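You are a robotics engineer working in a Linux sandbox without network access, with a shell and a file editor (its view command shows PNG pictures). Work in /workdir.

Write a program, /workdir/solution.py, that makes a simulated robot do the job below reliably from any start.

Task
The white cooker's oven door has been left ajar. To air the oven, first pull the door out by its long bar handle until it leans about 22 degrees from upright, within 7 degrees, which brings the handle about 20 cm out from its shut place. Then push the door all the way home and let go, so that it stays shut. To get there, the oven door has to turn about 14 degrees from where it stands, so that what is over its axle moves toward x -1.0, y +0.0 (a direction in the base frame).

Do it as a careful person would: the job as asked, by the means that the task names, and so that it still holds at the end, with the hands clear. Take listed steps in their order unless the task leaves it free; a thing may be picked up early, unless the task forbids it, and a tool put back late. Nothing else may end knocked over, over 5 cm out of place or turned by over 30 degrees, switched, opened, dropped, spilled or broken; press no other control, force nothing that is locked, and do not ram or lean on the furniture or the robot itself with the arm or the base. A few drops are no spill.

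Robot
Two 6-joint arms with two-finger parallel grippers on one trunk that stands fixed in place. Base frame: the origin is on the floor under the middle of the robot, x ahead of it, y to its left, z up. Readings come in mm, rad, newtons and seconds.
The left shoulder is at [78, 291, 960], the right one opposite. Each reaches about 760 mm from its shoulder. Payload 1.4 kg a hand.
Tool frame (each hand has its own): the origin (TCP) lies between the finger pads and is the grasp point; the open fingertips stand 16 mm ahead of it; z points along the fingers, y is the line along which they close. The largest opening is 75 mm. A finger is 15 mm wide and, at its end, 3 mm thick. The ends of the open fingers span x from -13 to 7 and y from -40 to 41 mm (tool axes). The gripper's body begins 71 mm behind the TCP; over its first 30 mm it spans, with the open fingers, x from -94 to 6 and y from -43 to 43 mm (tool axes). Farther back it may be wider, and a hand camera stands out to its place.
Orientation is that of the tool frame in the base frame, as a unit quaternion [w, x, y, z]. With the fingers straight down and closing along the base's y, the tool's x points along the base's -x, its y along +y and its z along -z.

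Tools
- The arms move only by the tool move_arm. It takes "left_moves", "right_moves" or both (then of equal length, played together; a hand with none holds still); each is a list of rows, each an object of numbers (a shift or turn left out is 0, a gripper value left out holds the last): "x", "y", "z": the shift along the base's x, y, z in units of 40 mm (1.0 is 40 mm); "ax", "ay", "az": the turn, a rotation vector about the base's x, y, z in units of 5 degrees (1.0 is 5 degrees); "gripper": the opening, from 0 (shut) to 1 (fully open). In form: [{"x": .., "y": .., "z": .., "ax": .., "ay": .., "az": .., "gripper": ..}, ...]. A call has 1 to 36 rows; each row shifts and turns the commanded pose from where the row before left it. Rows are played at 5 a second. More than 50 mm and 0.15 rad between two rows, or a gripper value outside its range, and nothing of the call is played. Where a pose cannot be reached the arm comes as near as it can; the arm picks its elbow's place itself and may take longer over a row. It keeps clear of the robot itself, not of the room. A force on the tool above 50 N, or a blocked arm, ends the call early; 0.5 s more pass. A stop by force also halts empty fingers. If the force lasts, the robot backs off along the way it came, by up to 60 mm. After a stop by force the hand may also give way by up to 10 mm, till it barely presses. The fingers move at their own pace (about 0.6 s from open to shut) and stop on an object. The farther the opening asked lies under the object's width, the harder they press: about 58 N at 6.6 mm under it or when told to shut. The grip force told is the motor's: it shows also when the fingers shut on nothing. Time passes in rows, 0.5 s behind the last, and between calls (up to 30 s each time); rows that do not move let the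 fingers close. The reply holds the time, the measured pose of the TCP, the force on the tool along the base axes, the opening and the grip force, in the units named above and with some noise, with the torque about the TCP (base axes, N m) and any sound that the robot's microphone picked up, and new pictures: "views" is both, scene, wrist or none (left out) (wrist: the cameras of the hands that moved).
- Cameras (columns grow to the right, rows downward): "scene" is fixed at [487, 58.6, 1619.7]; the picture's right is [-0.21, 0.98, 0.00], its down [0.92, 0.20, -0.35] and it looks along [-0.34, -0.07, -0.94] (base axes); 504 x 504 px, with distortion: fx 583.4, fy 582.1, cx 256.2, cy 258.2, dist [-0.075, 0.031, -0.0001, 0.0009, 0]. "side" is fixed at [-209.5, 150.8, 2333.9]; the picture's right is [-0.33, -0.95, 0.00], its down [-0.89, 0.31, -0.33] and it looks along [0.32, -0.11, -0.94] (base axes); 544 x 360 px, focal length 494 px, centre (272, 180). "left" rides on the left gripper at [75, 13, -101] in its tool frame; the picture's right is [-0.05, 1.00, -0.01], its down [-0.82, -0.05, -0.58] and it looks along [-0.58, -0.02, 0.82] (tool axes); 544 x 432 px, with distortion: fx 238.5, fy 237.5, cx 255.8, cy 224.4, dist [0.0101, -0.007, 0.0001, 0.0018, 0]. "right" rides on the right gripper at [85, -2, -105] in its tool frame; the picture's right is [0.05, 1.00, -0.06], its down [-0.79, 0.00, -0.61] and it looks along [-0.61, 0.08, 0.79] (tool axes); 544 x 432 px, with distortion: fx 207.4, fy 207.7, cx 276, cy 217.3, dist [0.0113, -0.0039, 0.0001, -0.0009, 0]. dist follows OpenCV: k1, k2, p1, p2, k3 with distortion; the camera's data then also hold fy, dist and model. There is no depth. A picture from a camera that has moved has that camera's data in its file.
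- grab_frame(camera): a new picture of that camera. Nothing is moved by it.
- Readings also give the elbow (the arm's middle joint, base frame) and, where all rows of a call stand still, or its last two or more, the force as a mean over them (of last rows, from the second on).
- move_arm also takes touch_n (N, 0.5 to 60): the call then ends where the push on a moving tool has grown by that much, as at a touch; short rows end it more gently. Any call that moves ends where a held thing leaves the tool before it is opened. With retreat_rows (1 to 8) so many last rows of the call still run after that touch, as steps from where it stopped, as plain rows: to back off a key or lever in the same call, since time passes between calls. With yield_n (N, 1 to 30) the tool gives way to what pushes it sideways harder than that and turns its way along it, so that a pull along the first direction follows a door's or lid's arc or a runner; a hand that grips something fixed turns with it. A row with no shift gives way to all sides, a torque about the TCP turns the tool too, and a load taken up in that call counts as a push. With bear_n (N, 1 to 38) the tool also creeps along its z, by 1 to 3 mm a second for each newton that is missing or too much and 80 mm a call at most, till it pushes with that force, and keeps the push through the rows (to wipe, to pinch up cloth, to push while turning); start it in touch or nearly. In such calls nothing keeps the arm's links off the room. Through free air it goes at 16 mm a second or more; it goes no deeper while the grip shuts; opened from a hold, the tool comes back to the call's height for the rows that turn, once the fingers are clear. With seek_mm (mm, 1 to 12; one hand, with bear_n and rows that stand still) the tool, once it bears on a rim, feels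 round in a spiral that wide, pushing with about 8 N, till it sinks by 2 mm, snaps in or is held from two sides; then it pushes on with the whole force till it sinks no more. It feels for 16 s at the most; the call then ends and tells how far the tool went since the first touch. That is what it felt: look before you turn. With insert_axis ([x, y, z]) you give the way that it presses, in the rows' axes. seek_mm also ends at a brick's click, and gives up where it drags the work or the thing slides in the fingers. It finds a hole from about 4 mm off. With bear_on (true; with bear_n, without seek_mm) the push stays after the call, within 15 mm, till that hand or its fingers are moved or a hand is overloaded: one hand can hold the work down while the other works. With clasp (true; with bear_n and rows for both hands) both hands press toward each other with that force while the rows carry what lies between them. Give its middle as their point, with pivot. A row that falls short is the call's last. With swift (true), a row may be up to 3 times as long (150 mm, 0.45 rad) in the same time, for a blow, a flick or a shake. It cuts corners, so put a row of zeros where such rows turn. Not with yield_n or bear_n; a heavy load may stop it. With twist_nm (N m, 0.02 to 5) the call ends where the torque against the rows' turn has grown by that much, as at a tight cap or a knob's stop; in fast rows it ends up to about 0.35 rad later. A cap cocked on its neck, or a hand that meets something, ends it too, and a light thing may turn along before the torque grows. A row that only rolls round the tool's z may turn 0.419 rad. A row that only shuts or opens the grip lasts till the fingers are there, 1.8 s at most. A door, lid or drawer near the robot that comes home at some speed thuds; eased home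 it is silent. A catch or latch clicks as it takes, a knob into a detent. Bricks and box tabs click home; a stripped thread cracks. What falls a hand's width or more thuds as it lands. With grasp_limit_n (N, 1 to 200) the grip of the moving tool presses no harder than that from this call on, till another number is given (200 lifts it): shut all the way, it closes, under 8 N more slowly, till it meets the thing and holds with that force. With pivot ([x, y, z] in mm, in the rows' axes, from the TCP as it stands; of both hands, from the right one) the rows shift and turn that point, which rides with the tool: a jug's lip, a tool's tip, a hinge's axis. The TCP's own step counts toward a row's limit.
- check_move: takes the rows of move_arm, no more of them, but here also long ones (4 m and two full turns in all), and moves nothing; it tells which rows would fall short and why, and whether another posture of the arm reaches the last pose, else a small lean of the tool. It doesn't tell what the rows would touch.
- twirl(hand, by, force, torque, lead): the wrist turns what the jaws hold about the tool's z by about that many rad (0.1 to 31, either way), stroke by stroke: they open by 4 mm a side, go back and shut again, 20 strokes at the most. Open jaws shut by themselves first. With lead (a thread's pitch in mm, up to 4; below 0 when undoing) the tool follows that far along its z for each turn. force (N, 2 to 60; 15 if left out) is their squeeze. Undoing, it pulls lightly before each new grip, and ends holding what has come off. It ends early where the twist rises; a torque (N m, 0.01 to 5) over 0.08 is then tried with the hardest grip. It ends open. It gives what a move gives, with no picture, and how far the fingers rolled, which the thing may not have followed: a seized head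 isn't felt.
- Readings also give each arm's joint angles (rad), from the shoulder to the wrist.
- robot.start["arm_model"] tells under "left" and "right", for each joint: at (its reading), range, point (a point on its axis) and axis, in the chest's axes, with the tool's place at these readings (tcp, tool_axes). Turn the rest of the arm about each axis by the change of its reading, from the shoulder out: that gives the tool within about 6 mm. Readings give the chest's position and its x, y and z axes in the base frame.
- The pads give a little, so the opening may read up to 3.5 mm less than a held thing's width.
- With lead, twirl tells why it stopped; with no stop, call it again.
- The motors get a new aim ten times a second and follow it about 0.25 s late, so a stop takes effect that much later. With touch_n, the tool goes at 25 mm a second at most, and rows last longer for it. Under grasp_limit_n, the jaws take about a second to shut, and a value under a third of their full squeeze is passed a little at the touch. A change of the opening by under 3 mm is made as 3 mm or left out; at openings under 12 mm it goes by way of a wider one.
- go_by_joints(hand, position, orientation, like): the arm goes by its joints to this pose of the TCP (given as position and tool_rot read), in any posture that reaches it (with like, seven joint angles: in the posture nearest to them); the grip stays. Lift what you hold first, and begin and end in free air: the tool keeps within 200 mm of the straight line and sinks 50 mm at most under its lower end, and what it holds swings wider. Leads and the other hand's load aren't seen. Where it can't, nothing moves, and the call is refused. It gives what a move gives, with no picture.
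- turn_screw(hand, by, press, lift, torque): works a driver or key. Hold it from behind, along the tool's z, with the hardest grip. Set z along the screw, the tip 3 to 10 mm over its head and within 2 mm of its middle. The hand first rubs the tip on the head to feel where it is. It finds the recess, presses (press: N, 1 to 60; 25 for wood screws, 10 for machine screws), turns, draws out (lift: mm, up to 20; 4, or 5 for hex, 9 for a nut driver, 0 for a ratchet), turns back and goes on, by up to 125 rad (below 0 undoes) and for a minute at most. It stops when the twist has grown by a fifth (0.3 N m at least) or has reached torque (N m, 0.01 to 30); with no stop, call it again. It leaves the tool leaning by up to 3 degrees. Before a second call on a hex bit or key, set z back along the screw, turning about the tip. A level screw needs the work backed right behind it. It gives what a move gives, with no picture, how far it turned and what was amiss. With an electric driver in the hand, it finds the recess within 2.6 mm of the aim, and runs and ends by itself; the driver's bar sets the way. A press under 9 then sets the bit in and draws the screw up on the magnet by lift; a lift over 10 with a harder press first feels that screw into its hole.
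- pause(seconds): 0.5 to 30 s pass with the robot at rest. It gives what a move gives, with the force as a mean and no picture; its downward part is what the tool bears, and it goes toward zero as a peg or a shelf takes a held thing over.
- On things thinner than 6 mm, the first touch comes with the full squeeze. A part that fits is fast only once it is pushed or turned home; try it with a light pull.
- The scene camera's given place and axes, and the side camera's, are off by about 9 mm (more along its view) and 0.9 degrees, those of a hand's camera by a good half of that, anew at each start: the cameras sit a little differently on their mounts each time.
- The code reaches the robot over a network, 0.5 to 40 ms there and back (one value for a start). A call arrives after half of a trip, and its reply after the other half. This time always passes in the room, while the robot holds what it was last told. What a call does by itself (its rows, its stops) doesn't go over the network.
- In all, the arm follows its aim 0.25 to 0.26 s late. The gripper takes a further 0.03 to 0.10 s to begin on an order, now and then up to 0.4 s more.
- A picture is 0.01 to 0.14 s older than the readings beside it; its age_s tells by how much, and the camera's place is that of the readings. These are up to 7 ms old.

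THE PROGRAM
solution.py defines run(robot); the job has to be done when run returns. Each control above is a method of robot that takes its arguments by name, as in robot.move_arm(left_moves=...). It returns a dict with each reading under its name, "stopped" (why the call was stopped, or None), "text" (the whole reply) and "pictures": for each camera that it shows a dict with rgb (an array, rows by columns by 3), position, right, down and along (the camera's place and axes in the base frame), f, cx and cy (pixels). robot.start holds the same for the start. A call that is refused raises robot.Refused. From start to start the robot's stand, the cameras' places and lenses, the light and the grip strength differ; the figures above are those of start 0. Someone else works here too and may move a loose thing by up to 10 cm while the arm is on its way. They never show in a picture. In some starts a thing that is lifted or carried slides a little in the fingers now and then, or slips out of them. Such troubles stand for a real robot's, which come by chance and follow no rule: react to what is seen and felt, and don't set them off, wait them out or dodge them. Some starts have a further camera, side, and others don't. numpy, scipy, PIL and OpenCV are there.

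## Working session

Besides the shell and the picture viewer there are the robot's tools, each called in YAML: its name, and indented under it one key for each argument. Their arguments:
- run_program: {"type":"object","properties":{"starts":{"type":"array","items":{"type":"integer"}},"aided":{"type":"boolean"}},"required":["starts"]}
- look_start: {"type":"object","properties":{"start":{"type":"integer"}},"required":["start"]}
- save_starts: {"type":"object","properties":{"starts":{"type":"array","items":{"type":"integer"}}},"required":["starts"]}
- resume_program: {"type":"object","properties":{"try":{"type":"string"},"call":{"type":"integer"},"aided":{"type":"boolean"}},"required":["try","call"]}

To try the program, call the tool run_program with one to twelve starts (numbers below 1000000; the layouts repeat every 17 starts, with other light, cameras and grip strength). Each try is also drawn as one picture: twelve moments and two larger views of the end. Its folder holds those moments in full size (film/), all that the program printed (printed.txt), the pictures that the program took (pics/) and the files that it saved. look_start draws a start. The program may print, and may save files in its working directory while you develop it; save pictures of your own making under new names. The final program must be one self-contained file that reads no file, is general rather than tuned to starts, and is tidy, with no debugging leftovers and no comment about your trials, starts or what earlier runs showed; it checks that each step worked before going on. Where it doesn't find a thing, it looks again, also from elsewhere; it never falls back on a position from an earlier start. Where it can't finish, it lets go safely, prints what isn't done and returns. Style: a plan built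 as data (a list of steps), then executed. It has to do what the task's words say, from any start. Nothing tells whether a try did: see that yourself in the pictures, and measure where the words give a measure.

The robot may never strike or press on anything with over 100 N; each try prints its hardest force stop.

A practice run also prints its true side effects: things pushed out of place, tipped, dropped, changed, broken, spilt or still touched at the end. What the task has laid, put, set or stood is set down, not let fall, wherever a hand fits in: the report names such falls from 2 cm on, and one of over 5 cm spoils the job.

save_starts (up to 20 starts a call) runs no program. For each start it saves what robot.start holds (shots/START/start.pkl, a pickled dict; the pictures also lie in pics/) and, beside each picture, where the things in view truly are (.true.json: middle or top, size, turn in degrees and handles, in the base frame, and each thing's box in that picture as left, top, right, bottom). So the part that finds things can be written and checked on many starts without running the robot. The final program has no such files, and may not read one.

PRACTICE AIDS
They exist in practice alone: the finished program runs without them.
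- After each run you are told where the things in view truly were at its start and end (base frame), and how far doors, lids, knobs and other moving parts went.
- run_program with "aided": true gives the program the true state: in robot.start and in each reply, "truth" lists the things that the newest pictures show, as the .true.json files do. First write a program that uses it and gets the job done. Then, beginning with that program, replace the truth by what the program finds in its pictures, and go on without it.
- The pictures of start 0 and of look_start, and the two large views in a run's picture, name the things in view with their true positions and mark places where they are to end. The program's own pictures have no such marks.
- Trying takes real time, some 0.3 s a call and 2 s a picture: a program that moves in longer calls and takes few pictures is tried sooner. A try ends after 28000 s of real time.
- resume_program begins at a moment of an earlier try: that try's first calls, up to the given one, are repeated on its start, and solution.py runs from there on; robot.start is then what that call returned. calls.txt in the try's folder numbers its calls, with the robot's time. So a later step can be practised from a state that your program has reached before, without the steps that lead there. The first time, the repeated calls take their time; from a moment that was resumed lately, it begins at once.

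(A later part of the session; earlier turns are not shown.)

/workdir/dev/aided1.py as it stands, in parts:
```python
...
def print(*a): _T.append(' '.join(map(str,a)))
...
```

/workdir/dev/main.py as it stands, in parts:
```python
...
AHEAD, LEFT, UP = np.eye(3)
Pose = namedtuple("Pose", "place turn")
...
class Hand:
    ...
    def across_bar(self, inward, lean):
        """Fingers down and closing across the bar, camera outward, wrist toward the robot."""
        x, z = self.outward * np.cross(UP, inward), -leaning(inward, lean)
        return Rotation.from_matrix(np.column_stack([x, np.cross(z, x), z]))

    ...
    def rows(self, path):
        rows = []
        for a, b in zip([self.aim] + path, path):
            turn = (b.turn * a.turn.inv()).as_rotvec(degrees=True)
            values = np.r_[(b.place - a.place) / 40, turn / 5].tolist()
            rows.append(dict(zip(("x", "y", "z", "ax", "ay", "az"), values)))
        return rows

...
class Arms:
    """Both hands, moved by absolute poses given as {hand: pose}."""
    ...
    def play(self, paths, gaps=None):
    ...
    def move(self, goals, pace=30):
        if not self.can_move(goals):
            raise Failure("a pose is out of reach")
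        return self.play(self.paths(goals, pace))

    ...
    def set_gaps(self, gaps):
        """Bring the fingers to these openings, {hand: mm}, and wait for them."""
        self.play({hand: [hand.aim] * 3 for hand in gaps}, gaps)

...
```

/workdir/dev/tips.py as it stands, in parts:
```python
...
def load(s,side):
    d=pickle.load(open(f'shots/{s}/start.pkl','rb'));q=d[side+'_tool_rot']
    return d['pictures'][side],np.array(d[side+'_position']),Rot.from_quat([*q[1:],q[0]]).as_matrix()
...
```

```bash
cd /workdir && head -c 14000 runs/006_start6/trace.txt; echo; cat runs/006_start6/printed.txt; ls runs/006_start8; grep -n -i "check" runs/006_start8/calls.txt | head -40
```

```text
cal [(array([ 3. , -0. , -9.4]), np.float32(0.66)), (array([ 4.5,  0.4, -0. ]), np.float32(0.68))]
find_bar t4 true8.0 | l [299 200 967] e[-1 0 0] ln12 g75.0 F[4 -4 2] | r [301 -199 967] e[1 1 0] ln12 g75.0 F[1 3 2] 
find_bar/look t5 true8.0 | l [440 200 960] e[-1 0 1] ln12 g75.0 F[-7 3 -3] 
  sight left D269 ang-16.1 yaw-5.7
find_bar/look t6 true8.0 | l [398 201 959] e[2 1 -1] ln12 g75.0 F[8 -2 2] 
  sight left D259 ang-7.4 yaw-6.2
  locate [334.9 208.  811.8] r11.17
hover t8 true8.0 | l [397 202 958] e[1 2 -2] ln11 g14.5 F[2 -1 1] | r [301 -199 967] e[1 1 0] ln12 g14.1 F[1 1 1] 
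hover/close_in/look t9 true8.0 | l [407 248 955] e[0 -1 -1] ln11 g14.5 F[4 -2 3] 
  sight left D257 ang-10.6 yaw-5.9
  locate [339.  254.7 812. ] r11.20
hover/close_in/look t10 true8.0 | l [348 255 864] e[3 1 4] ln0 g14.5 F[2 0 2] 
  sight left D166 ang-3.9 yaw-6.7
  locate [335.4 256.4 809.8] r11.30
hover/close_in/look t12 true8.0 | r [368 4 967] e[1 -3 4] ln12 g14.1 F[-6 -8 -4] 
  sight right D262 ang-11.1 yaw-6.1
  locate [310.    9.7 811.7] r11.20
hover/close_in/look t14 true8.0 | r [308 8 869] e[3 -2 -1] ln-0 g14.1 F[3 5 1] 
  sight right D161 ang-4.5 yaw-6.0
  locate [307.9   8.  810.6] r11.26
feel_bar t15 true8.0 | l [327 258 847] e[1 1 -1] ln13 g14.5 F[3 0 2] | r [300 7 845] e[1 -2 -4] ln13 g14.1 F[4 5 0] 
feel_bar t16 true8.0 | l [327 257 848] e[2 1 -1] ln13 g14.5 F[4 0 -2] | r [297 7 846] e[0 -4 -7] ln13 g14.1 F[1 0 -2] 
feel_bar t16 true8.0 | l [326 258 848] e[1 1 0] ln13 g14.5 F[2 -1 0] | r [298 8 850] e[0 -4 -7] ln13 g14.1 F[0 -2 -3] 
feel_bar t17 true8.0 | l [327 257 848] e[2 0 3] ln14 g14.5 F[0 1 3] | r [300 10 849] e[0 -2 -3] ln13 g14.1 F[2 1 1] 
feel_bar t18 true8.0 | l [327 257 844] e[0 1 5] ln14 g14.3 F[0 1 5] | r [301 13 849] e[1 1 2] ln14 g14.1 F[2 2 1] 
feel_bar t19 true8.0 | l [327 258 844] e[-1 2 10] ln14 g14.3 F[-2 0 10] | r [303 13 846] e[1 1 4] ln14 g14.1 F[-2 -3 2] 
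feel_bar t20 true8.0 | l [327 258 843] e[-2 2 14] ln14 g14.3 F[-7 0 15] | r [304 14 844] e[1 1 7] ln14 g14.1 F[-1 0 3] 
feel_bar t21 true8.0 | r [304 14 843] e[-1 2 11] ln14 g14.1 F[-1 2 6] 
feel_bar t22 true8.0 | l [324 259 845] e[-2 1 -2] ln13 g14.5 F[1 0 -2] | r [303 13 844] e[4 4 -2] ln14 g14.1 F[2 6 -1] 
  felt-seen [8.9, 7.2]
grip_bar t24 true8.0 | l [324 258 845] e[-2 1 -2] ln13 g40.3 F[0 -1 -2] | r [303 14 844] e[4 5 -3] ln14 g40.1 F[0 0 0] 
grip_bar t25 true8.0 | l [334 256 825] e[1 0 3] ln14 g40.3 F[0 -1 2] | r [306 11 825] e[0 3 5] ln14 g40.1 F[-1 0 2] 
grip_bar t26 true8.0 | l [332 256 822] e[1 0 4] ln14 g40.3 F[0 -1 2] | r [305 8 821] e[0 2 5] ln14 g40.1 F[0 1 1] 
grip_bar/regrip t27 true8.0 | l [332 257 821] e[1 0 3] ln14 g28.3 F[0 0 3] | r [307 7 820] e[2 2 4] ln14 g28.1 F[0 1 1] 
grip_bar/regrip t28 true8.0 | l [332 257 822] e[-1 1 0] ln6 g28.3 F[-3 1 0] | r [306 8 822] e[0 -1 2] ln7 g28.1 F[-3 -4 -1] 
grip_bar/regrip t30 true8.0 | l [335 256 822] e[2 0 1] ln7 g21.2 F[-3 0 1] | r [309 8 823] e[3 -1 2] ln7 g21.2 F[-3 -3 0] 
pull_open/swing t31 est9.7 F23 true9.6 | l [320 257 819] e[8 -2 3] ln10 g21.2 F[7 1 2] | r [293 10 819] e[7 0 3] ln10 g21.2 F[7 4 2] 
pull_open/swing t34 est12.8 F17 true12.5 | l [290 259 810] e[63 -22 14] ln11 g21.2 F[7 0 4] | r [264 13 811] e[37 6 11] ln12 g21.2 F[7 0 3] 
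pull_open/swing t35 est15.4 F15 true15.2 | l [267 261 802] e[46 -16 13] ln14 g21.2 F[6 1 3] | r [242 15 803] e[27 3 10] ln15 g21.2 F[5 -1 5] 
pull_open/swing t36 est17.1 F23 true17.1 | l [252 263 796] e[18 -5 8] ln17 g21.2 F[9 2 -1] | r [227 17 797] e[7 0 3] ln17 g21.2 F[2 2 2] 
pull_open/swing t37 est17.1 F23 true17.1 | l [252 263 796] e[18 -5 8] ln17 g21.2 F[8 1 0] | r [227 17 797] e[7 0 3] ln17 g21.2 F[2 2 -1] 
pull_open/swing t38 est17.1 F23 true17.1 | l [252 263 796] e[18 -5 8] ln17 g21.2 F[7 2 0] | r [227 17 797] e[7 0 3] ln17 g21.2 F[2 2 0] 
pull_open/swing t38 est17.1 F23 true17.1 | l [252 263 796] e[18 -5 8] ln17 g21.2 F[8 1 0] | r [227 17 797] e[7 0 3] ln17 g21.2 F[3 2 0] 
pull_open/swing t39 est17.1 F23 true17.1 | l [252 263 796] e[18 -5 8] ln17 g21.2 F[8 2 -1] | r [227 17 797] e[7 0 3] ln17 g21.2 F[1 2 0] 
pull_open/swing t40 est17.1 F23 true17.1 | l [252 263 796] e[18 -5 8] ln17 g21.2 F[8 2 0] | r [227 17 797] e[6 0 3] ln17 g21.2 F[3 1 -1] 
pull_open/swing t41 est17.1 F23 true17.1 | l [252 263 796] e[18 -5 8] ln17 g21.2 F[8 2 0] | r [227 17 797] e[6 0 3] ln17 g21.2 F[2 1 -1] 
pull_open/relax t42 est16.9 F2 true17.1 | l [253 264 797] e[1 0 1] ln17 g21.2 F[3 1 0] | r [229 16 797] e[2 -1 0] ln17 g21.2 F[-1 0 0] 
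pull_open/relax t42 est16.9 F1 true17.1 | l [253 264 797] e[0 0 0] ln17 g21.2 F[2 -1 0] | r [229 16 797] e[0 0 0] ln17 g21.2 F[-2 -1 0] 
push_back/swing t44 est15.5 F-15 true15.8 | l [266 264 801] e[-9 2 -4] ln13 g21.2 F[-8 3 1] | r [242 14 801] e[-9 0 -5] ln13 g21.2 F[-7 -4 1] 
push_back/swing t46 est12.9 F-15 true13.4 | l [290 262 810] e[-56 17 -27] ln12 g21.2 F[-7 1 -1] | r [265 12 809] e[-35 -3 -16] ln11 g21.2 F[-9 -2 -1] 
push_back/swing t48 est10.4 F-14 true10.8 | l [313 260 816] e[-57 14 -27] ln9 g21.2 F[-10 3 -2] | r [288 9 816] e[-39 -4 -15] ln8 g21.2 F[-11 -7 0] 
push_back/relax t49 est10.6 F1 true10.8 | l [310 258 816] e[-3 -1 -1] ln9 g21.2 F[-1 2 3] | r [285 9 816] e[-2 0 0] ln7 g21.2 F[-6 -4 0] 
push_back/relax t50 est10.7 F-0 true10.8 | l [310 258 816] e[0 0 0] ln9 g21.2 F[-1 2 0] | r [285 10 816] e[0 0 0] ln7 g21.2 F[-1 0 1] 
push_back/regrip t51 est10.8 F4 true10.8 | l [308 259 816] e[-2 1 0] ln8 g28.1 F[-1 1 -2] | r [283 7 817] e[-2 -2 1] ln6 g28.1 F[-2 -2 -1] 
push_back/regrip t52 est10.9 F16 true10.8 | l [309 257 815] e[-1 -1 0] ln25 g28.1 F[3 1 2] | r [283 8 811] e[-1 -2 -4] ln23 g28.1 F[3 6 -2] 
push_back/regrip t53 est10.9 F12 true10.8 | l [309 258 816] e[-1 -1 0] ln25 g28.1 F[-1 0 0] | r [282 6 812] e[-3 -5 -8] ln23 g28.1 F[1 0 -3] 
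push_back/regrip t54 est10.7 F12 true10.8 | l [309 258 816] e[-1 -2 0] ln25 g28.1 F[1 -1 0] | r [284 10 817] e[-2 -5 -7] ln23 g28.1 F[1 -1 -2] 
push_back/regrip t55 est10.8 F12 true10.8 | l [309 258 816] e[0 -2 0] ln25 g21.2 F[-1 0 2] | r [284 10 816] e[-3 -5 -8] ln23 g21.2 F[1 1 0] 
push_home/swing t56 est10.0 F-15 true10.1 | l [316 258 817] e[-8 1 -2] ln23 g21.2 F[-6 1 -2] | r [291 8 817] e[-7 -1 -3] ln21 g21.2 F[-6 -3 -1] 
push_home/swing t58 est8.4 F-13 true8.7 | l [331 256 822] e[-51 15 -34] ln22 g21.2 F[-5 1 -1] | r [306 6 821] e[-33 -2 -17] ln19 g21.2 F[-11 -6 -5] 
push_home/swing t59 est6.9 F-10 true7.1 | l [344 254 825] e[-47 13 -30] ln20 g21.2 F[-7 2 -5] | r [320 5 825] e[-31 -1 -16] ln17 g21.2 F[-10 -5 -3] 
push_home/swing t60 est5.4 F-5 true5.5 | l [358 253 827] e[-38 10 -23] ln19 g21.2 F[-7 2 -3] | r [333 3 828] e[-26 -2 -11] ln15 g21.2 F[-6 -1 -4] 
push_home/swing t61 est4.2 F-7 true4.2 | l [370 252 829] e[-22 6 -11] ln17 g21.2 F[-6 1 0] | r [345 2 830] e[-16 -1 -6] ln13 g21.2 F[-7 -5 -2] 
push_home/swing t62 est2.4 F8 true2.4 | l [386 250 832] e[-26 6 -14] ln16 g21.2 F[-4 -1 -2] | r [362 0 832] e[-18 -1 -7] ln12 g21.2 F[-9 -6 -2] 
push_home/swing t63 est1.1 F4 true0.9 | l [399 248 833] e[-1 -1 -1] ln14 g21.2 F[-3 2 0] | r [374 -1 834] e[-2 0 0] ln10 g21.2 F[-5 -5 -2] 
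push_home/swing t64 est0.1 F4 true-0.0 | l [408 248 834] e[-5 1 -1] ln12 g21.4 F[-10 3 -1] | r [383 -2 835] e[-5 1 -1] ln7 g21.2 F[-10 -7 0] click
push_home/swing t65 est0.1 F-4 true-0.0 | l [409 248 833] e[-9 1 -1] ln9 g21.2 F[-8 0 1] | r [383 -2 835] e[-9 1 -1] ln5 g21.2 F[-12 -8 -1] 
push_home/relax t66 est0.2 F22 true-0.0 | l [408 247 833] e[0 -1 0] ln9 g21.2 F[-3 0 2] | r [382 -3 835] e[-1 0 0] ln5 g21.2 F[-9 -8 -2] 
push_home/relax t67 est0.2 F10 true-0.0 | l [408 247 833] e[0 -1 0] ln9 g21.2 F[-2 2 1] | r [382 -2 835] e[0 0 0] ln4 g21.2 F[-10 -12 -2] 
let_go t69 true-0.0 | l [408 247 833] e[-1 -1 0] ln9 g40.3 F[-2 2 -1] | r [382 -1 836] e[0 1 0] ln5 g40.3 F[0 0 0] 
let_go/lift t70 true-0.0 | l [398 248 872] e[-3 2 -6] ln8 g40.3 F[0 -1 -3] | r [378 1 881] e[0 -3 1] ln3 g40.3 F[-7 -8 -1] 
let_go/lift t71 true-0.0 | l [398 248 901] e[-2 2 8] ln8 g40.3 F[3 0 -2] | r [379 3 907] e[1 -2 12] ln3 g40.3 F[-6 -7 -2] row 1 (row 1: the arm would meet the other arm; short by 5.0 mm and 0.0 rad)
get_clear/lift t72 true-0.0 | l [395 249 923] e[-3 2 14] ln8 g40.3 F[0 0 -2] | r [378 2 916] e[0 -3 4] ln3 g40.3 F[-6 -9 -2] row 2 (row 2: joint 4 at its end (1 is at the shoulder); short by 12.0 mm and 0.017 rad)
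get_clear/lift t73 true-0.0 | l [393 249 954] e[-4 2 31] ln8 g40.3 F[0 1 -3] | r [378 2 916] e[0 -3 -10] ln3 g40.3 F[2 1 0] row 1 (row 1: joint 4 at its end (1 is at the shoulder); short by 24.0 mm and 0.0 rad)
find_bar t75 true-0.0 | l [306 197 970] e[6 -3 3] ln12 g40.3 F[4 -2 1] | r [299 -198 970] e[-1 2 3] ln12 g40.3 F[2 3 2] 
find_bar/look t76 true-0.0 | l [442 197 965] e[0 -3 5] ln13 g40.3 F[-9 3 -3] 
  sight left D248 ang-0.4 yaw-6.1
find_bar/look t77 true-0.0 | l [487 197 965] e[1 -3 5] ln13 g40.3 F[-8 2 -3] 
  sight left D257 ang-10.9 yaw-5.8
  locate [406.2 205.1 826. ] r11.14
hover t79 true-0.0 | l [487 197 965] e[1 -3 5] ln13 g14.3 F[-6 2 -2] | r [298 -199 970] e[-2 1 3] ln12 g14.3 F[2 3 2] 
hover/close_in/look t80 true-0.0 | l [504 122 969] e[4 1 7] ln13 g14.3 F[-10 7 -4] 
  sight left D267 ang-17.8 yaw-5.9
  locate [400.1 132.9 823.1] r11.20
hover/close_in/look t81 true-0.0 | l [474 124 923] e[46 -6 54] ln13 g13.9 F[5 -1 15] 
  sight left none
hover/close_in/look t82 true-0.0 | l [474 124 923] e[38 -5 54] ln12 g14.1 F[-3 3 13] 
  sight left none
get_clear/lift t84 true-0.0 | l [467 124 963] e[2 -2 -3] ln11 g14.3 F[0 1 0] 
get_clear/lift t85 true-0.0 | l [467 124 964] e[2 -1 -4] ln11 g14.3 F[0 0 -2] 
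find_bar t87 true-0.0 | l [302 198 975] e[2 -2 8] ln13 g14.3 F[4 -3 3] | r [299 -201 967] e[-1 -1 0] ln12 g14.3 F[1 1 3] 
find_bar/look t89 true-0.0 | l [439 199 969] e[-3 -1 10] ln14 g14.3 F[-8 2 -2] 
  sight left D253 ang0.7 yaw-6.1
find_bar/look t90 true-0.0 | l [483 199 969] e[-3 -1 10] ln14 g14.3 F[-7 3 -4] 
  sight left D260 ang-9.5 yaw-5.8
  locate [407.1 207.  824.8] r11.15
hover t91 true-0.0 | l [483 199 969] e[-3 -1 10] ln14 g14.3 F[-5 1 -2] | r [299 -201 967] e[-1 -1 0] ln12 g14.3 F[1 2 0] 
hover/close_in/look t92 true-0.0 | l [500 123 971] e[0 2 10] ln13 g14.3 F[-10 6 -4] 
  sight left D267 ang-16.5 yaw-5.9
  locate [400.3 133.5 822.7] r11.20
hover/close_in/look t94 true-0.0 | l [469 127 923] e[41 -4 55] ln13 g13.9 F[6 0 15] 
  sight left none
hover/close_in/look t94 true-0.0 | l [470 127 923] e[34 -3 54] ln12 g14.1 F[-2 3 12] 
  sight left none
get_clear/lift t97 true-0.0 | l [460 129 966] e[-1 0 -1] ln12 g14.3 F[-6 2 -5] 
get_clear/lift t98 true-0.0 | l [460 128 966] e[0 0 -1] ln12 g14.3 F[0 1 -2] 
find_bar t99 true-0.0 | l [303 198 975] e[3 -2 8] ln13 g14.3 F[5 -2 3] | r [300 -200 967] e[0 0 0] ln12 g14.3 F[0 2 2] 
find_bar/look t101 true-0.0 | l [441 199 969] e[0 -1 10] ln14 g14.3 F[-9 2 -4] 
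  sight left D251 ang0.3 yaw-6.0
find_bar/look t102 true-0.0 | l [485 199 970] e[-1 -1 11] ln14 g14.3 F[-10 2 -4] 
  sight left D261 ang-9.8 yaw-5.8
  locate [407.  206.7 825.7] r11.15
hover t103 true-0.0 | l [485 199 971] e[-1 -1 11] ln14 g14.3 F[-7 0 -1] | r [300 -200 967] e[0 0 0] ln12 g14.3 F[2 2 2] 
hover/close_in/look t104 true-0.0 | l [503 122 973] e[3 0 12] ln13 g14.3 F[-11 6 -5] 
  sight left D270 ang-17.1 yaw-5.9
  locate [399.8 132.4 822.8] r11.20
hover/close_in/look t106 true-0.0 | l [471 126 923] e[43 -4 55] ln13 g13.9 F[6 -2 15] 
  sight left none
hover/close_in/look t106 true-0.0 | l [471 126 923] e[35 -3 54] ln12 g14.1 F[-3 3 12] 
  sight left none
get_clear/lift t109 true-0.0 | l [463 129 968] e[1 1 1] ln12 g14.3 F[-3 2 -4] 
get_clear/lift t109 true-0.0 | l [463 129 968] e[1 1 1] ln12 g14.3 F[0 1 -2] 

The door leans 16.9 degrees.
The door is home, 16.7 degrees back from its widest.
Could not see that the door stays shut: the left camera does not see the bar.
Could not bring both hands over it: the left camera does not see the bar.
Could not bring both hands over it: the left camera does not see the bar.
Could not bring both hands over it: the left camera does not see the bar.
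Not done: shutting the door.
calls.txt
film
film.png
pics
printed.txt
sights.pkl
solution.py
trace.txt
1:1 0.3 s check_move
3:3 3.8 s check_move
4:4 3.8 s check_move
7:7 5.4 s check_move
8:8 5.4 s check_move
12:12 8.0 s check_move
13:13 8.0 s check_move
16:16 9.2 s check_move
17:17 9.3 s check_move
20:20 10.7 s check_move
21:21 10.7 s check_move
24:24 12.6 s check_move
25:25 12.6 s check_move
28:28 14.1 s check_move
30:30 15.4 s check_move
32:32 16.2 s check_move
34:34 17.1 s check_move
36:36 18.1 s check_move
38:38 19.0 s check_move
40:40 19.9 s check_move
42:42 20.9 s check_move
45:45 23.1 s check_move
47:47 24.3 s check_move
50:50 26.4 s check_move
52:52 27.3 s check_move
55:55 29.4 s check_move
56:56 29.4 s check_move
57:57 29.4 s check_move
58:58 29.4 s check_move
60:60 30.8 s check_move
61:61 30.8 s check_move
62:62 30.8 s check_move
63:63 30.8 s check_move
65:65 33.4 s check_move
66:66 33.4 s check_move
67:67 33.4 s check_move
68:68 33.5 s check_move
70:70 34.6 s check_move
71:71 34.6 s check_move
72:72 34.6 s check_move
```

```bash
cd /workdir && ls shots/6/pics; python3 -c "
import json,glob
for s in range(20):
    names={}
    for f in glob.glob(f'shots/{s}/pics/*.true.json'):
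        d=json.load(open(f))
        for t in (d if isinstance(d,list) else d.get('things',d)):
            names[t['name']]={k:v for k,v in t.items() if k not in('box','name')}
    if s in (6,8): print(s,json.dumps(names,indent=None))
    else: print(s,list(names))
"
```

```text
000_left.json
000_left.png
000_left.true.json
000_right.json
000_right.png
000_right.true.json
000_scene.json
000_scene.png
000_scene.true.json
000_side.json
000_side.png
000_side.true.json
0 ['oven door']
1 ['oven door', 'dutch oven lid', 'dutch oven']
2 ['oven door', 'dutch oven', 'dutch oven lid']
3 ['oven door', 'dutch oven', 'dutch oven lid']
4 ['oven door', 'dutch oven lid', 'dutch oven']
5 ['oven door']
6 {"oven door": {"centre": [412.0, 5.0, 585.0], "handles": [[309.0, 16.0, 817.0]], "moves": "turns", "axis": [-0.1, -0.99, 0.0], "pivot": [435.0, 3.0, 298.0], "now": 8.0, "shut_open": [0.0, 88.0]}, "dutch oven lid": {"centre": [611.0, -213.0, 1038.0], "size": [253.0, 253.0, 52.0], "yaw": -96.0, "tilt": 0, "foot_top_z": [1012.0, 1063.0]}, "dutch oven": {"centre": [611.0, -213.0, 960.0], "size": [330.0, 247.0, 104.0], "yaw": -61.0, "tilt": 0, "foot_top_z": [908.0, 1012.0]}, "flask lid": {"centre": [644.0, 484.0, 937.0], "size": [84.0, 84.0, 41.0], "yaw": -96.0, "tilt": 0, "foot_top_z": [917.0, 957.0]}}
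7 ['oven door', 'flask lid', 'dutch oven lid']
8 {"oven door": {"centre": [509.0, 15.0, 615.0], "handles": [[399.0, 17.0, 863.0]], "moves": "turns", "axis": [-0.02, -1.0, 0.0], "pivot": [535.0, 14.0, 309.0], "now": 8.0, "shut_open": [0.0, 88.0]}, "dutch oven": {"centre": [741.0, -198.0, 1015.0], "size": [352.0, 264.0, 109.0], "yaw": -56.0, "tilt": 0, "foot_top_z": [960.0, 1069.0]}, "dutch oven lid": {"centre": [741.0, -198.0, 1096.0], "size": [270.0, 270.0, 54.0], "yaw": -91.0, "tilt": 0, "foot_top_z": [1069.0, 1123.0]}}
9 ['oven door', 'dutch oven', 'dutch oven lid']
10 ['oven door', 'dutch oven lid', 'dutch oven', 'flask lid']
11 ['oven door']
12 ['oven door', 'dutch oven']
13 ['oven door', 'dutch oven lid', 'dutch oven']
14 ['oven door', 'dutch oven', 'dutch oven lid']
15 ['oven door']
16 ['oven door', 'dutch oven lid', 'dutch oven']
17 ['oven door', 'dutch oven', 'dutch oven lid']
18 ['oven door', 'dutch oven', 'dutch oven lid']
19 ['oven door', 'dutch oven', 'dutch oven lid']
```

View /workdir/runs/006_start8/film.png

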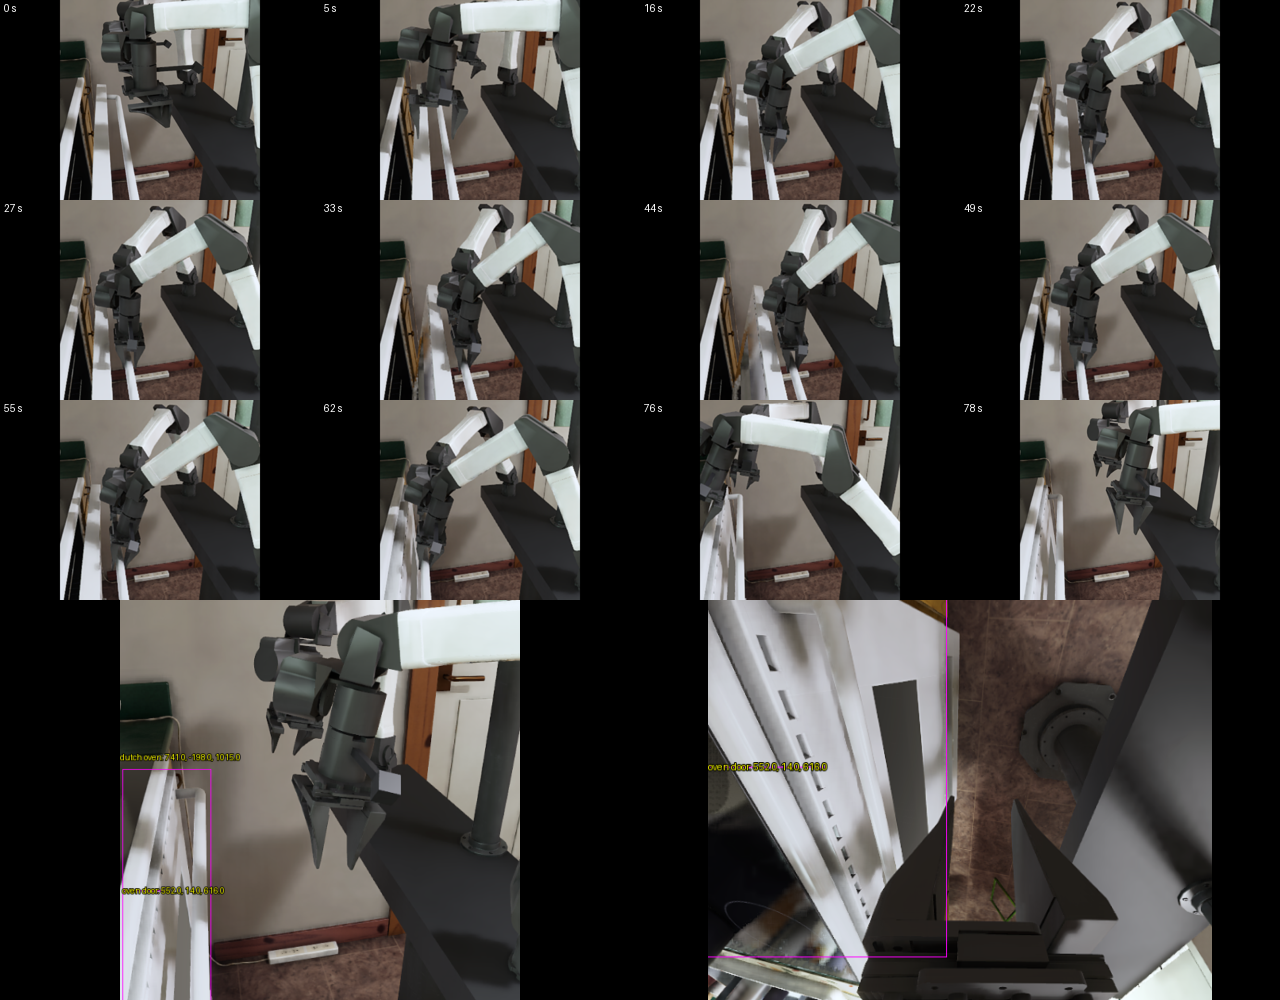

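```bash
cd /workdir && python3 -c "
import json,glob,pickle,numpy as np
for s in range(20):
    names={}
    for f in glob.glob(f'shots/{s}/pics/*.true.json'):
        d=json.load(open(f))
        for t in (d if isinstance(d,list) else d.get('things',d)):
            names[t['name']]=t
    d=names['oven door'];h=np.array(d['handles'][0]);ax=np.array(d['axis']);run=-ax;inw=np.cross(run,[0,0,1])
    st=pickle.load(open(f'shots/{s}/start.pkl','rb'))
    o=''
    for n,t in names.items():
        if n!='oven door':
            c=np.array(t['centre'])-h;o+=' | %s in%.0f along%.0f z%s size%s'%(n,c@inw,c@run,np.array(t['foot_top_z'])-h[2],t['size'][:2])
    print(s,h,'yaw%.1f'%np.degrees(np.arcsin(inw[1])),'startz-bar %.0f'%(min(st['left_position'][2],st['right_position'][2])-h[2]),np.round(st['left_position'][:2]),np.round(st['right_position'][:2]),o)
"
cat > /tmp/probe.py <<'E'

def run(robot):
    arms=Arms(robot);L,R=arms.hands
    fh=L.pose.place[2]
    arms.move({h:Pose(np.array([300,200*h.outward,fh]),h.across_bar(AHEAD,12)) for h in arms.hands})
    first=True
    for x,z,lean in [(240,800,10),(260,830,20),(300,835,5),(300,835,16),(300,835,28),(400,865,6),(400,865,25),(480,885,15),(590,980,25),(390,900,5),(390,960,15),(470,1010,20)]:
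        out=[]
        for mid in (-20,10,70,130):
            seps=[400]+list(range(330,200,-4))
            paths={h:[Pose(np.array([x,mid+h.outward*s/2,z]),h.across_bar(AHEAD,lean)) for s in seps] for h in arms.hands}
            r=robot.check_move(**{h.side+'_moves':h.rows(p) for h,p in paths.items()})
            t=r['text']
            if first: print({k:v for k,v in r.items() if k!='pictures'});first=False
            sh=[int(k)-1 for k in re.findall(r"fall short: rows? (\d+)",t)]
            out.append((mid,seps[min(sh)] if sh else None,set(re.findall(r"row \d+: ([^;]*);",t))))
        print(x,z,lean,out)
    r=robot.move_arm(left_moves=[{'y':-1.0}]*6,right_moves=[{'y':1.0,'x':0.2}]*6)
    print({k:v for k,v in r.items() if k not in('pictures','truth')})
    r=robot.move_arm(left_moves=[{'y':1.0}]*2,right_moves=[{'y':-1.0}]*2)
    print(r['text'])
E
cat dev/main.py /tmp/probe.py > solution.py
```

```text
0 [380.  18. 837.] yaw-2.3 startz-bar 193 [297. 152.] [ 254. -103.] 
1 [363. 115. 817.] yaw3.4 startz-bar 176 [313. 241.] [269. -51.]  | dutch oven lid in324 along-195 z[195. 246.] size[253.0, 253.0] | dutch oven in324 along-195 z[ 91. 195.] size[329.0, 247.0]
2 [357.  29. 821.] yaw-4.0 startz-bar 149 [306. 130.] [262. -74.]  | dutch oven in334 along-201 z[ 93. 198.] size[338.0, 254.0] | dutch oven lid in334 along-201 z[198. 250.] size[260.0, 260.0]
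3 [382.  53. 792.] yaw-4.6 startz-bar 150 [295. 157.] [324. -83.]  | dutch oven in327 along-198 z[ 91. 194.] size[332.0, 249.0] | dutch oven lid in327 along-198 z[194. 244.] size[255.0, 255.0]
4 [328.  56. 817.] yaw-5.7 startz-bar 149 [318. 231.] [263. -68.]  | dutch oven lid in327 along-196 z[194. 246.] size[254.0, 254.0] | dutch oven in327 along-196 z[ 90. 194.] size[330.0, 248.0]
5 [410. 103. 795.] yaw-1.7 startz-bar 150 [384. 274.] [269. -39.] 
6 [309.  16. 817.] yaw-5.7 startz-bar 150 [336. 206.] [256. -92.]  | dutch oven lid in322 along-197 z[195. 246.] size[253.0, 253.0] | dutch oven in322 along-197 z[ 91. 195.] size[330.0, 247.0] | flask lid in285 along497 z[100. 140.] size[84.0, 84.0]
7 [389.  84. 777.] yaw0.0 startz-bar 150 [368. 267.] [266. -59.]  | flask lid in284 along495 z[ 89. 128.] size[83.0, 83.0] | dutch oven lid in321 along-194 z[190. 239.] size[251.0, 251.0]
8 [399.  17. 863.] yaw-1.1 startz-bar 149 [304. 137.] [ 300. -144.]  | dutch oven in346 along-208 z[ 97. 206.] size[352.0, 264.0] | dutch oven lid in346 along-208 z[206. 260.] size[270.0, 270.0]
9 [349. 113. 802.] yaw5.2 startz-bar 150 [321. 275.] [273. -15.]  | dutch oven in327 along-198 z[ 91. 193.] size[331.0, 249.0] | dutch oven lid in327 along-198 z[193. 243.] size[255.0, 255.0]
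10 [352. 108. 796.] yaw-0.6 startz-bar 197 [320. 306.] [269. -52.]  | dutch oven lid in319 along-193 z[192. 242.] size[250.0, 250.0] | dutch oven in319 along-193 z[ 89. 192.] size[325.0, 244.0] | flask lid in279 along494 z[ 97. 137.] size[83.0, 83.0]
11 [392.  96. 842.] yaw6.3 startz-bar 149 [294. 260.] [268. -43.] 
12 [357.  49. 842.] yaw5.7 startz-bar 149 [319. 232.] [269. -49.]  | dutch oven in339 along-206 z[ 95. 202.] size[344.0, 258.0]
13 [376.  71. 809.] yaw-0.6 startz-bar 181 [287. 170.] [262. -74.]  | dutch oven lid in326 along-195 z[196. 247.] size[254.0, 254.0] | dutch oven in326 along-195 z[ 91. 196.] size[331.0, 248.0]
14 [345.  45. 838.] yaw1.1 startz-bar 149 [325. 227.] [260. -80.]  | dutch oven in338 along-206 z[ 94. 201.] size[344.0, 258.0] | dutch oven lid in338 along-206 z[201. 254.] size[265.0, 265.0]
15 [383.  60. 836.] yaw-1.1 startz-bar 148 [280. 180.] [270. -43.] 
16 [353.  53. 787.] yaw0.6 startz-bar 174 [350. 180.] [266. -57.]  | dutch oven lid in323 along-196 z[192. 242.] size[253.0, 253.0] | dutch oven in323 along-196 z[ 91. 192.] size[329.0, 247.0]
17 [380.  18. 837.] yaw-2.3 startz-bar 150 [304. 136.] [ 311. -123.]  | dutch oven in341 along-204 z[ 95. 203.] size[345.0, 259.0] | dutch oven lid in341 along-204 z[203. 256.] size[265.0, 265.0]
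18 [363. 115. 817.] yaw3.4 startz-bar 150 [277. 280.] [271. -25.]  | dutch oven in324 along-195 z[ 91. 195.] size[329.0, 247.0] | dutch oven lid in324 along-195 z[195. 246.] size[253.0, 253.0]
19 [357.  29. 821.] yaw-4.0 startz-bar 149 [291. 162.] [318. -89.]  | dutch oven in334 along-201 z[ 93. 198.] size[338.0, 254.0] | dutch oven lid in334 along-201 z[198. 250.] size[260.0, 260.0]
```

run_program:
  starts: [8]
  aided: true

```text
start 8: the program ran to its end; ended at 6 s after 52 calls; force stops 0; side effects: none; picture: runs/007_start8/film.png
truly, at the start (base frame, mm): oven door middle [509.0, 15.0, 615.0], turned to 8.0 degrees (shut 0.0, open 88.0); dutch oven middle [741.0, -198.0, 1015.0], turned -56.0 degrees; dutch oven lid middle [741.0, -198.0, 1096.0], turned -91.0 degrees
truly, at the end (base frame, mm): oven door middle [509.0, 15.0, 615.0], turned to 8.0 degrees (shut 0.0, open 88.0); dutch oven middle [741.0, -198.0, 1015.0], turned -56.0 degrees; dutch oven lid middle [741.0, -198.0, 1096.0], turned -91.0 degrees
truly, parts that move: oven door turns from 0 (shut) to 88 (open) degrees: 8 at the start, 8 to 8 on the way, 8 at the end
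eet the other arm; short by 9.0 mm and 0.0 rad)\nright_position: [315.1, -120.9, 1012.1]\nright_tool_rot: [-0.077, 0.705, -0.702, 0.072]\nright_ft_force: [-2.9, -5.2, -4.2]\nright_wrist_torque: [0.07, 0.03, 0.09]\nright_finger_gap: 75.0\nright_gripper_force: 0.1\nright_joint angles: [0.789, 0.115, 0.0, 1.593, 1.278, 1.714, -0.796]\nright_elbow: [95.2, -264.1, 1222.1]\nleft joints allow a turn about the tool's z of: [1.222, 0.0]\nright joints allow a turn about the tool's z of: [2.967, 0.0]\nchest position: [-0.1, 0.1, 960.0]\nchest axes: [[1.0, 0.0, 0.0], [0.0, 1.0, 0.0], [0.0, 0.0, 1.0]]", 'time': 5.5, 'left_position': [299.1, 129.7, 1011.9], 'left_tool_rot': [0.078, 0.704, 0.702, 0.07], 'left_ft_force': [-3.1, 5.9, -3.3], 'left_wrist_torque': [-0.09, 0.03, -0.07], 'left_finger_gap': 75.0, 'left_gripper_force': 0.1, 'left_joint angles': [0.805, 0.047, 0.0, 1.667, 1.274, 1.714, -0.78], 'left_elbow': [82.0, 277.0, 1224.0], 'left hand out of reach, approached as far as the arm can': 'row 2 (row 2: the arm would meet the other arm; short by 9.0 mm and 0.0 rad)', 'right_position': [315.1, -120.9, 1012.1], 'right_tool_rot': [-0.077, 0.705, -0.702, 0.072], 'right_ft_force': [-2.9, -5.2, -4.2], 'right_wrist_torque': [0.07, 0.03, 0.09], 'right_finger_gap': 75.0, 'right_gripper_force': 0.1, 'right_joint angles': [0.789, 0.115, 0.0, 1.593, 1.278, 1.714, -0.796], 'right_elbow': [95.2, -264.1, 1222.1], "left joints allow a turn about the tool's z of": [1.222, 0.0], "right joints allow a turn about the tool's z of": [2.967, 0.0], 'chest position': [-0.1, 0.1, 960.0], 'chest axes': [[1.0, 0.0, 0.0], [0.0, 1.0, 0.0], [0.0, 0.0, 1.0]]}
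time: 6.5
left_position: [300.3, 208.6, 1012.6]
left_tool_rot: [0.073, 0.702, 0.704, 0.075]
left_ft_force: [3.5, -3.2, 2.3]
left_wrist_torque: [0.1, 0.05, 0.1]
left_finger_gap: 75.0
left_gripper_force: 0.0
left_joint angles: [0.583, -0.141, 0.0, 1.847, 1.262, 1.688, -0.995]
left_elbow: [45.8, 308.9, 1220.9]
right_position: [316.3, -198.9, 1011.3]
right_tool_rot: [0.071, -0.703, 0.703, -0.078]
right_ft_force: [2.6, 3.5, 2.3]
right_wrist_torque: [-0.04, -0.02, -0.07]
right_finger_gap: 75.0
right_gripper_force: 0.1
right_joint angles: [0.585, -0.068, 0.0, 1.785, 1.251, 1.693, -0.997]
right_elbow: [62.0, -299.1, 1223.0]
left joints allow a turn about the tool's z of: [1.047, -3.316]
right joints allow a turn about the tool's z of: [3.316, -1.047]
chest position: [-0.1, 0.1, 960.0]
chest axes: [[1.0, 0.0, 0.0], [0.0, 1.0, 0.0], [0.0, 0.0, 1.0]]
```

```bash
cd /workdir && head -13 runs/007_start8/printed.txt | sed 's/the arm would meet the other arm/OTHER/g' | cut -c1-900
```

```text
{'stopped': None, 'text': 'every row is in reach', 'every row is in reach': '', 'truth': [{'name': 'oven door', 'centre': [509.0, 15.0, 615.0], 'handles': [[399.0, 17.0, 863.0]], 'moves': 'turns', 'axis': [-0.02, -1.0, 0.0], 'pivot': [535.0, 14.0, 309.0], 'now': 8.0, 'shut_open': [0.0, 88.0]}, {'name': 'dutch oven', 'centre': [741.0, -198.0, 1015.0], 'size': [352.0, 264.0, 109.0], 'yaw': -56.0, 'tilt': 0, 'foot_top_z': [960.0, 1069.0]}, {'name': 'dutch oven lid', 'centre': [741.0, -198.0, 1096.0], 'size': [270.0, 270.0, 54.0], 'yaw': -91.0, 'tilt': 0, 'foot_top_z': [1069.0, 1123.0]}]}
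240 800 10 [(-20, None, set()), (10, None, set()), (70, None, set()), (130, None, set())]
260 830 20 [(-20, None, set()), (10, None, set()), (70, None, set()), (130, None, set())]
300 835 5 [(-20, None, set()), (10, None, set()), (70, None, set()), (130, None, set())]
300 835 16 [(-20, None, set()), (10, None, set()), (70, None, set()), (130, None, set())]
300 835 28 [(-20, None, set()), (10, None, set()), (70, None, set()), (130, None, set())]
400 865 6 [(-20, None, set()), (10, None, set()), (70, None, set()), (130, None, set())]
400 865 25 [(-20, None, set()), (10, None, set()), (70, None, set()), (130, None, set())]
480 885 15 [(-20, None, set()), (10, None, set()), (70, None, set()), (130, 206, {"the arm can't take that pose from this posture"})]
590 980 25 [(-20, 286, {"the arm can't take that pose from this posture"}), (10, 266, {"the arm can't take that pose from this posture"}), (70, 330, {"the arm can't take that pose from this posture"}), (130, 400, {"the arm can't take that pose from this posture"})]
390 900 5 [(-20, None, set()), (10, None, set()), (70, None, set()), (130, None, set())]
390 960 15 [(-20, None, set()), (10, None, set()), (70, None, set()), (130, None, set())]
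470 1010 20 [(-20, None, set()), (10, None, set()), (70, None, set()), (130, 306, {'joint 4 at its end (1 is at the shoulder)'})]
```

```bash
cd /workdir && cat > /tmp/probe.py <<'E'

def run(robot):
    arms=Arms(robot);L,R=arms.hands
    fh=L.pose.place[2]
    arms.move({h:Pose(np.array([300,200*h.outward,fh]),h.across_bar(AHEAD,12)) for h in arms.hands})
    arms.set_gaps({L:22,R:22})
    for x,z,lean in [(300,1000,12),(300,835,5),(300,835,16),(300,835,28),(240,830,14),(330,950,10),(400,950,10),(450,960,20)]:
        out=[]
        for mid in (10,130):
            for a,b in ((L,R),(R,L)):
                try:
                    arms.move({a:Pose(np.array([x,mid+a.outward*190,z]),a.across_bar(AHEAD,lean)),b:Pose(np.array([x,mid+b.outward*135,z]),b.across_bar(AHEAD,lean))})
                except Failure as e:
                    arms.play(arms.paths({a:Pose(np.array([x,mid+a.outward*190,z]),a.across_bar(AHEAD,lean)),b:Pose(np.array([x,mid+b.outward*135,z]),b.across_bar(AHEAD,lean))}))
                    out.append('forced')
                seps=list(range(324,200,-4))
                p=[Pose(np.array([x,b.pose.place[1]+a.outward*s,z]),a.across_bar(AHEAD,lean)) for s in seps]
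                t=robot.check_move(**{a.side+'_moves':a.rows(p)})['text']
                sh=[int(k)-1 for k in re.findall(r"fall short: rows? (\d+)",t)]
                out.append((mid,a.side,seps[min(sh)] if sh else None,re.findall(r"row \d+: ([^;]*; short by [\d.]+)",t)[:1]))
        print(x,z,lean,str(out).replace('the arm would meet the other arm','OTHER'))
E
cat dev/main.py /tmp/probe.py > solution.py
```

```text
(no output)
```

run_program:
  starts: [8]
  aided: true

```text
start 8: the program ran to its end; ended at 45 s after 99 calls; force stops 0; side effects: none; picture: runs/008_start8/film.png
truly, at the start (base frame, mm): oven door middle [509.0, 15.0, 615.0], turned to 8.0 degrees (shut 0.0, open 88.0); dutch oven middle [741.0, -198.0, 1015.0], turned -56.0 degrees; dutch oven lid middle [741.0, -198.0, 1096.0], turned -91.0 degrees
truly, at the end (base frame, mm): oven door middle [509.0, 15.0, 615.0], turned to 8.0 degrees (shut 0.0, open 88.0); dutch oven middle [741.0, -198.0, 1015.0], turned -56.0 degrees; dutch oven lid middle [741.0, -198.0, 1096.0], turned -91.0 degrees; flask lid middle [713.0, 546.0, 985.0], turned -91.0 degrees
truly, parts that move: oven door turns from 0 (shut) to 88 (open) degrees: 8 at the start, 8 to 8 on the way, 8 at the end
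300 1000 12 [(10, 'left', 256, ['OTHER; short by 4.0']), (10, 'right', 256, ['OTHER; short by 3.0']), (130, 'left', 224, ['OTHER; short by 4.0']), (130, 'right', 216, ['OTHER; short by 4.0'])]
300 835 5 [(10, 'left', 252, ['OTHER; short by 3.0']), (10, 'right', 252, ['OTHER; short by 3.0']), (130, 'left', 224, ['OTHER; short by 4.0']), (130, 'right', 216, ['OTHER; short by 4.0'])]
300 835 16 [(10, 'left', 252, ['OTHER; short by 4.0']), (10, 'right', 256, ['OTHER; short by 4.0']), (130, 'left', 228, ['OTHER; short by 4.0']), (130, 'right', 216, ['OTHER; short by 4.0'])]
300 835 28 [(10, 'left', 256, ['OTHER; short by 4.0']), (10, 'right', 260, ['OTHER; short by 4.0']), (130, 'left', 228, ['OTHER; short by 4.0']), (130, 'right', 220, ['OTHER; short by 4.0'])]
240 830 14 [(10, 'left', 264, ['OTHER; short by 4.0']), (10, 'right', 268, ['OTHER; short by 4.0']), (130, 'left', 240, ['OTHER; short by 4.0']), (130, 'right', 228, ['OTHER; short by 4.0'])]
330 950 10 [(10, 'left', 248, ['OTHER; short by 4.0']), (10, 'right', 244, ['OTHER; short by 4.0']), (130, 'left', 220, ['OTHER; short by 4.0']), (130, 'right', 216, ['OTHER; short by 4.0'])]
400 950 10 [(10, 'left', 236, ['OTHER; short by 4.0']), (10, 'right', 236, ['OTHER; short by 4.0']), (130, 'left', 216, ['OTHER; short by 4.0']), (130, 'right', 232, ['joint 4 at its end (1 is at the shoulder); short by 4.0'])]
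450 960 20 [(10, 'left', 228, ['OTHER; short by 4.0']), (10, 'right', 232, ['OTHER; short by 3.0']), (130, 'left', 212, ['OTHER; short by 4.0']), (130, 'right', 232, ['joint 4 at its end (1 is at the shoulder); short by 5.0'])]
```

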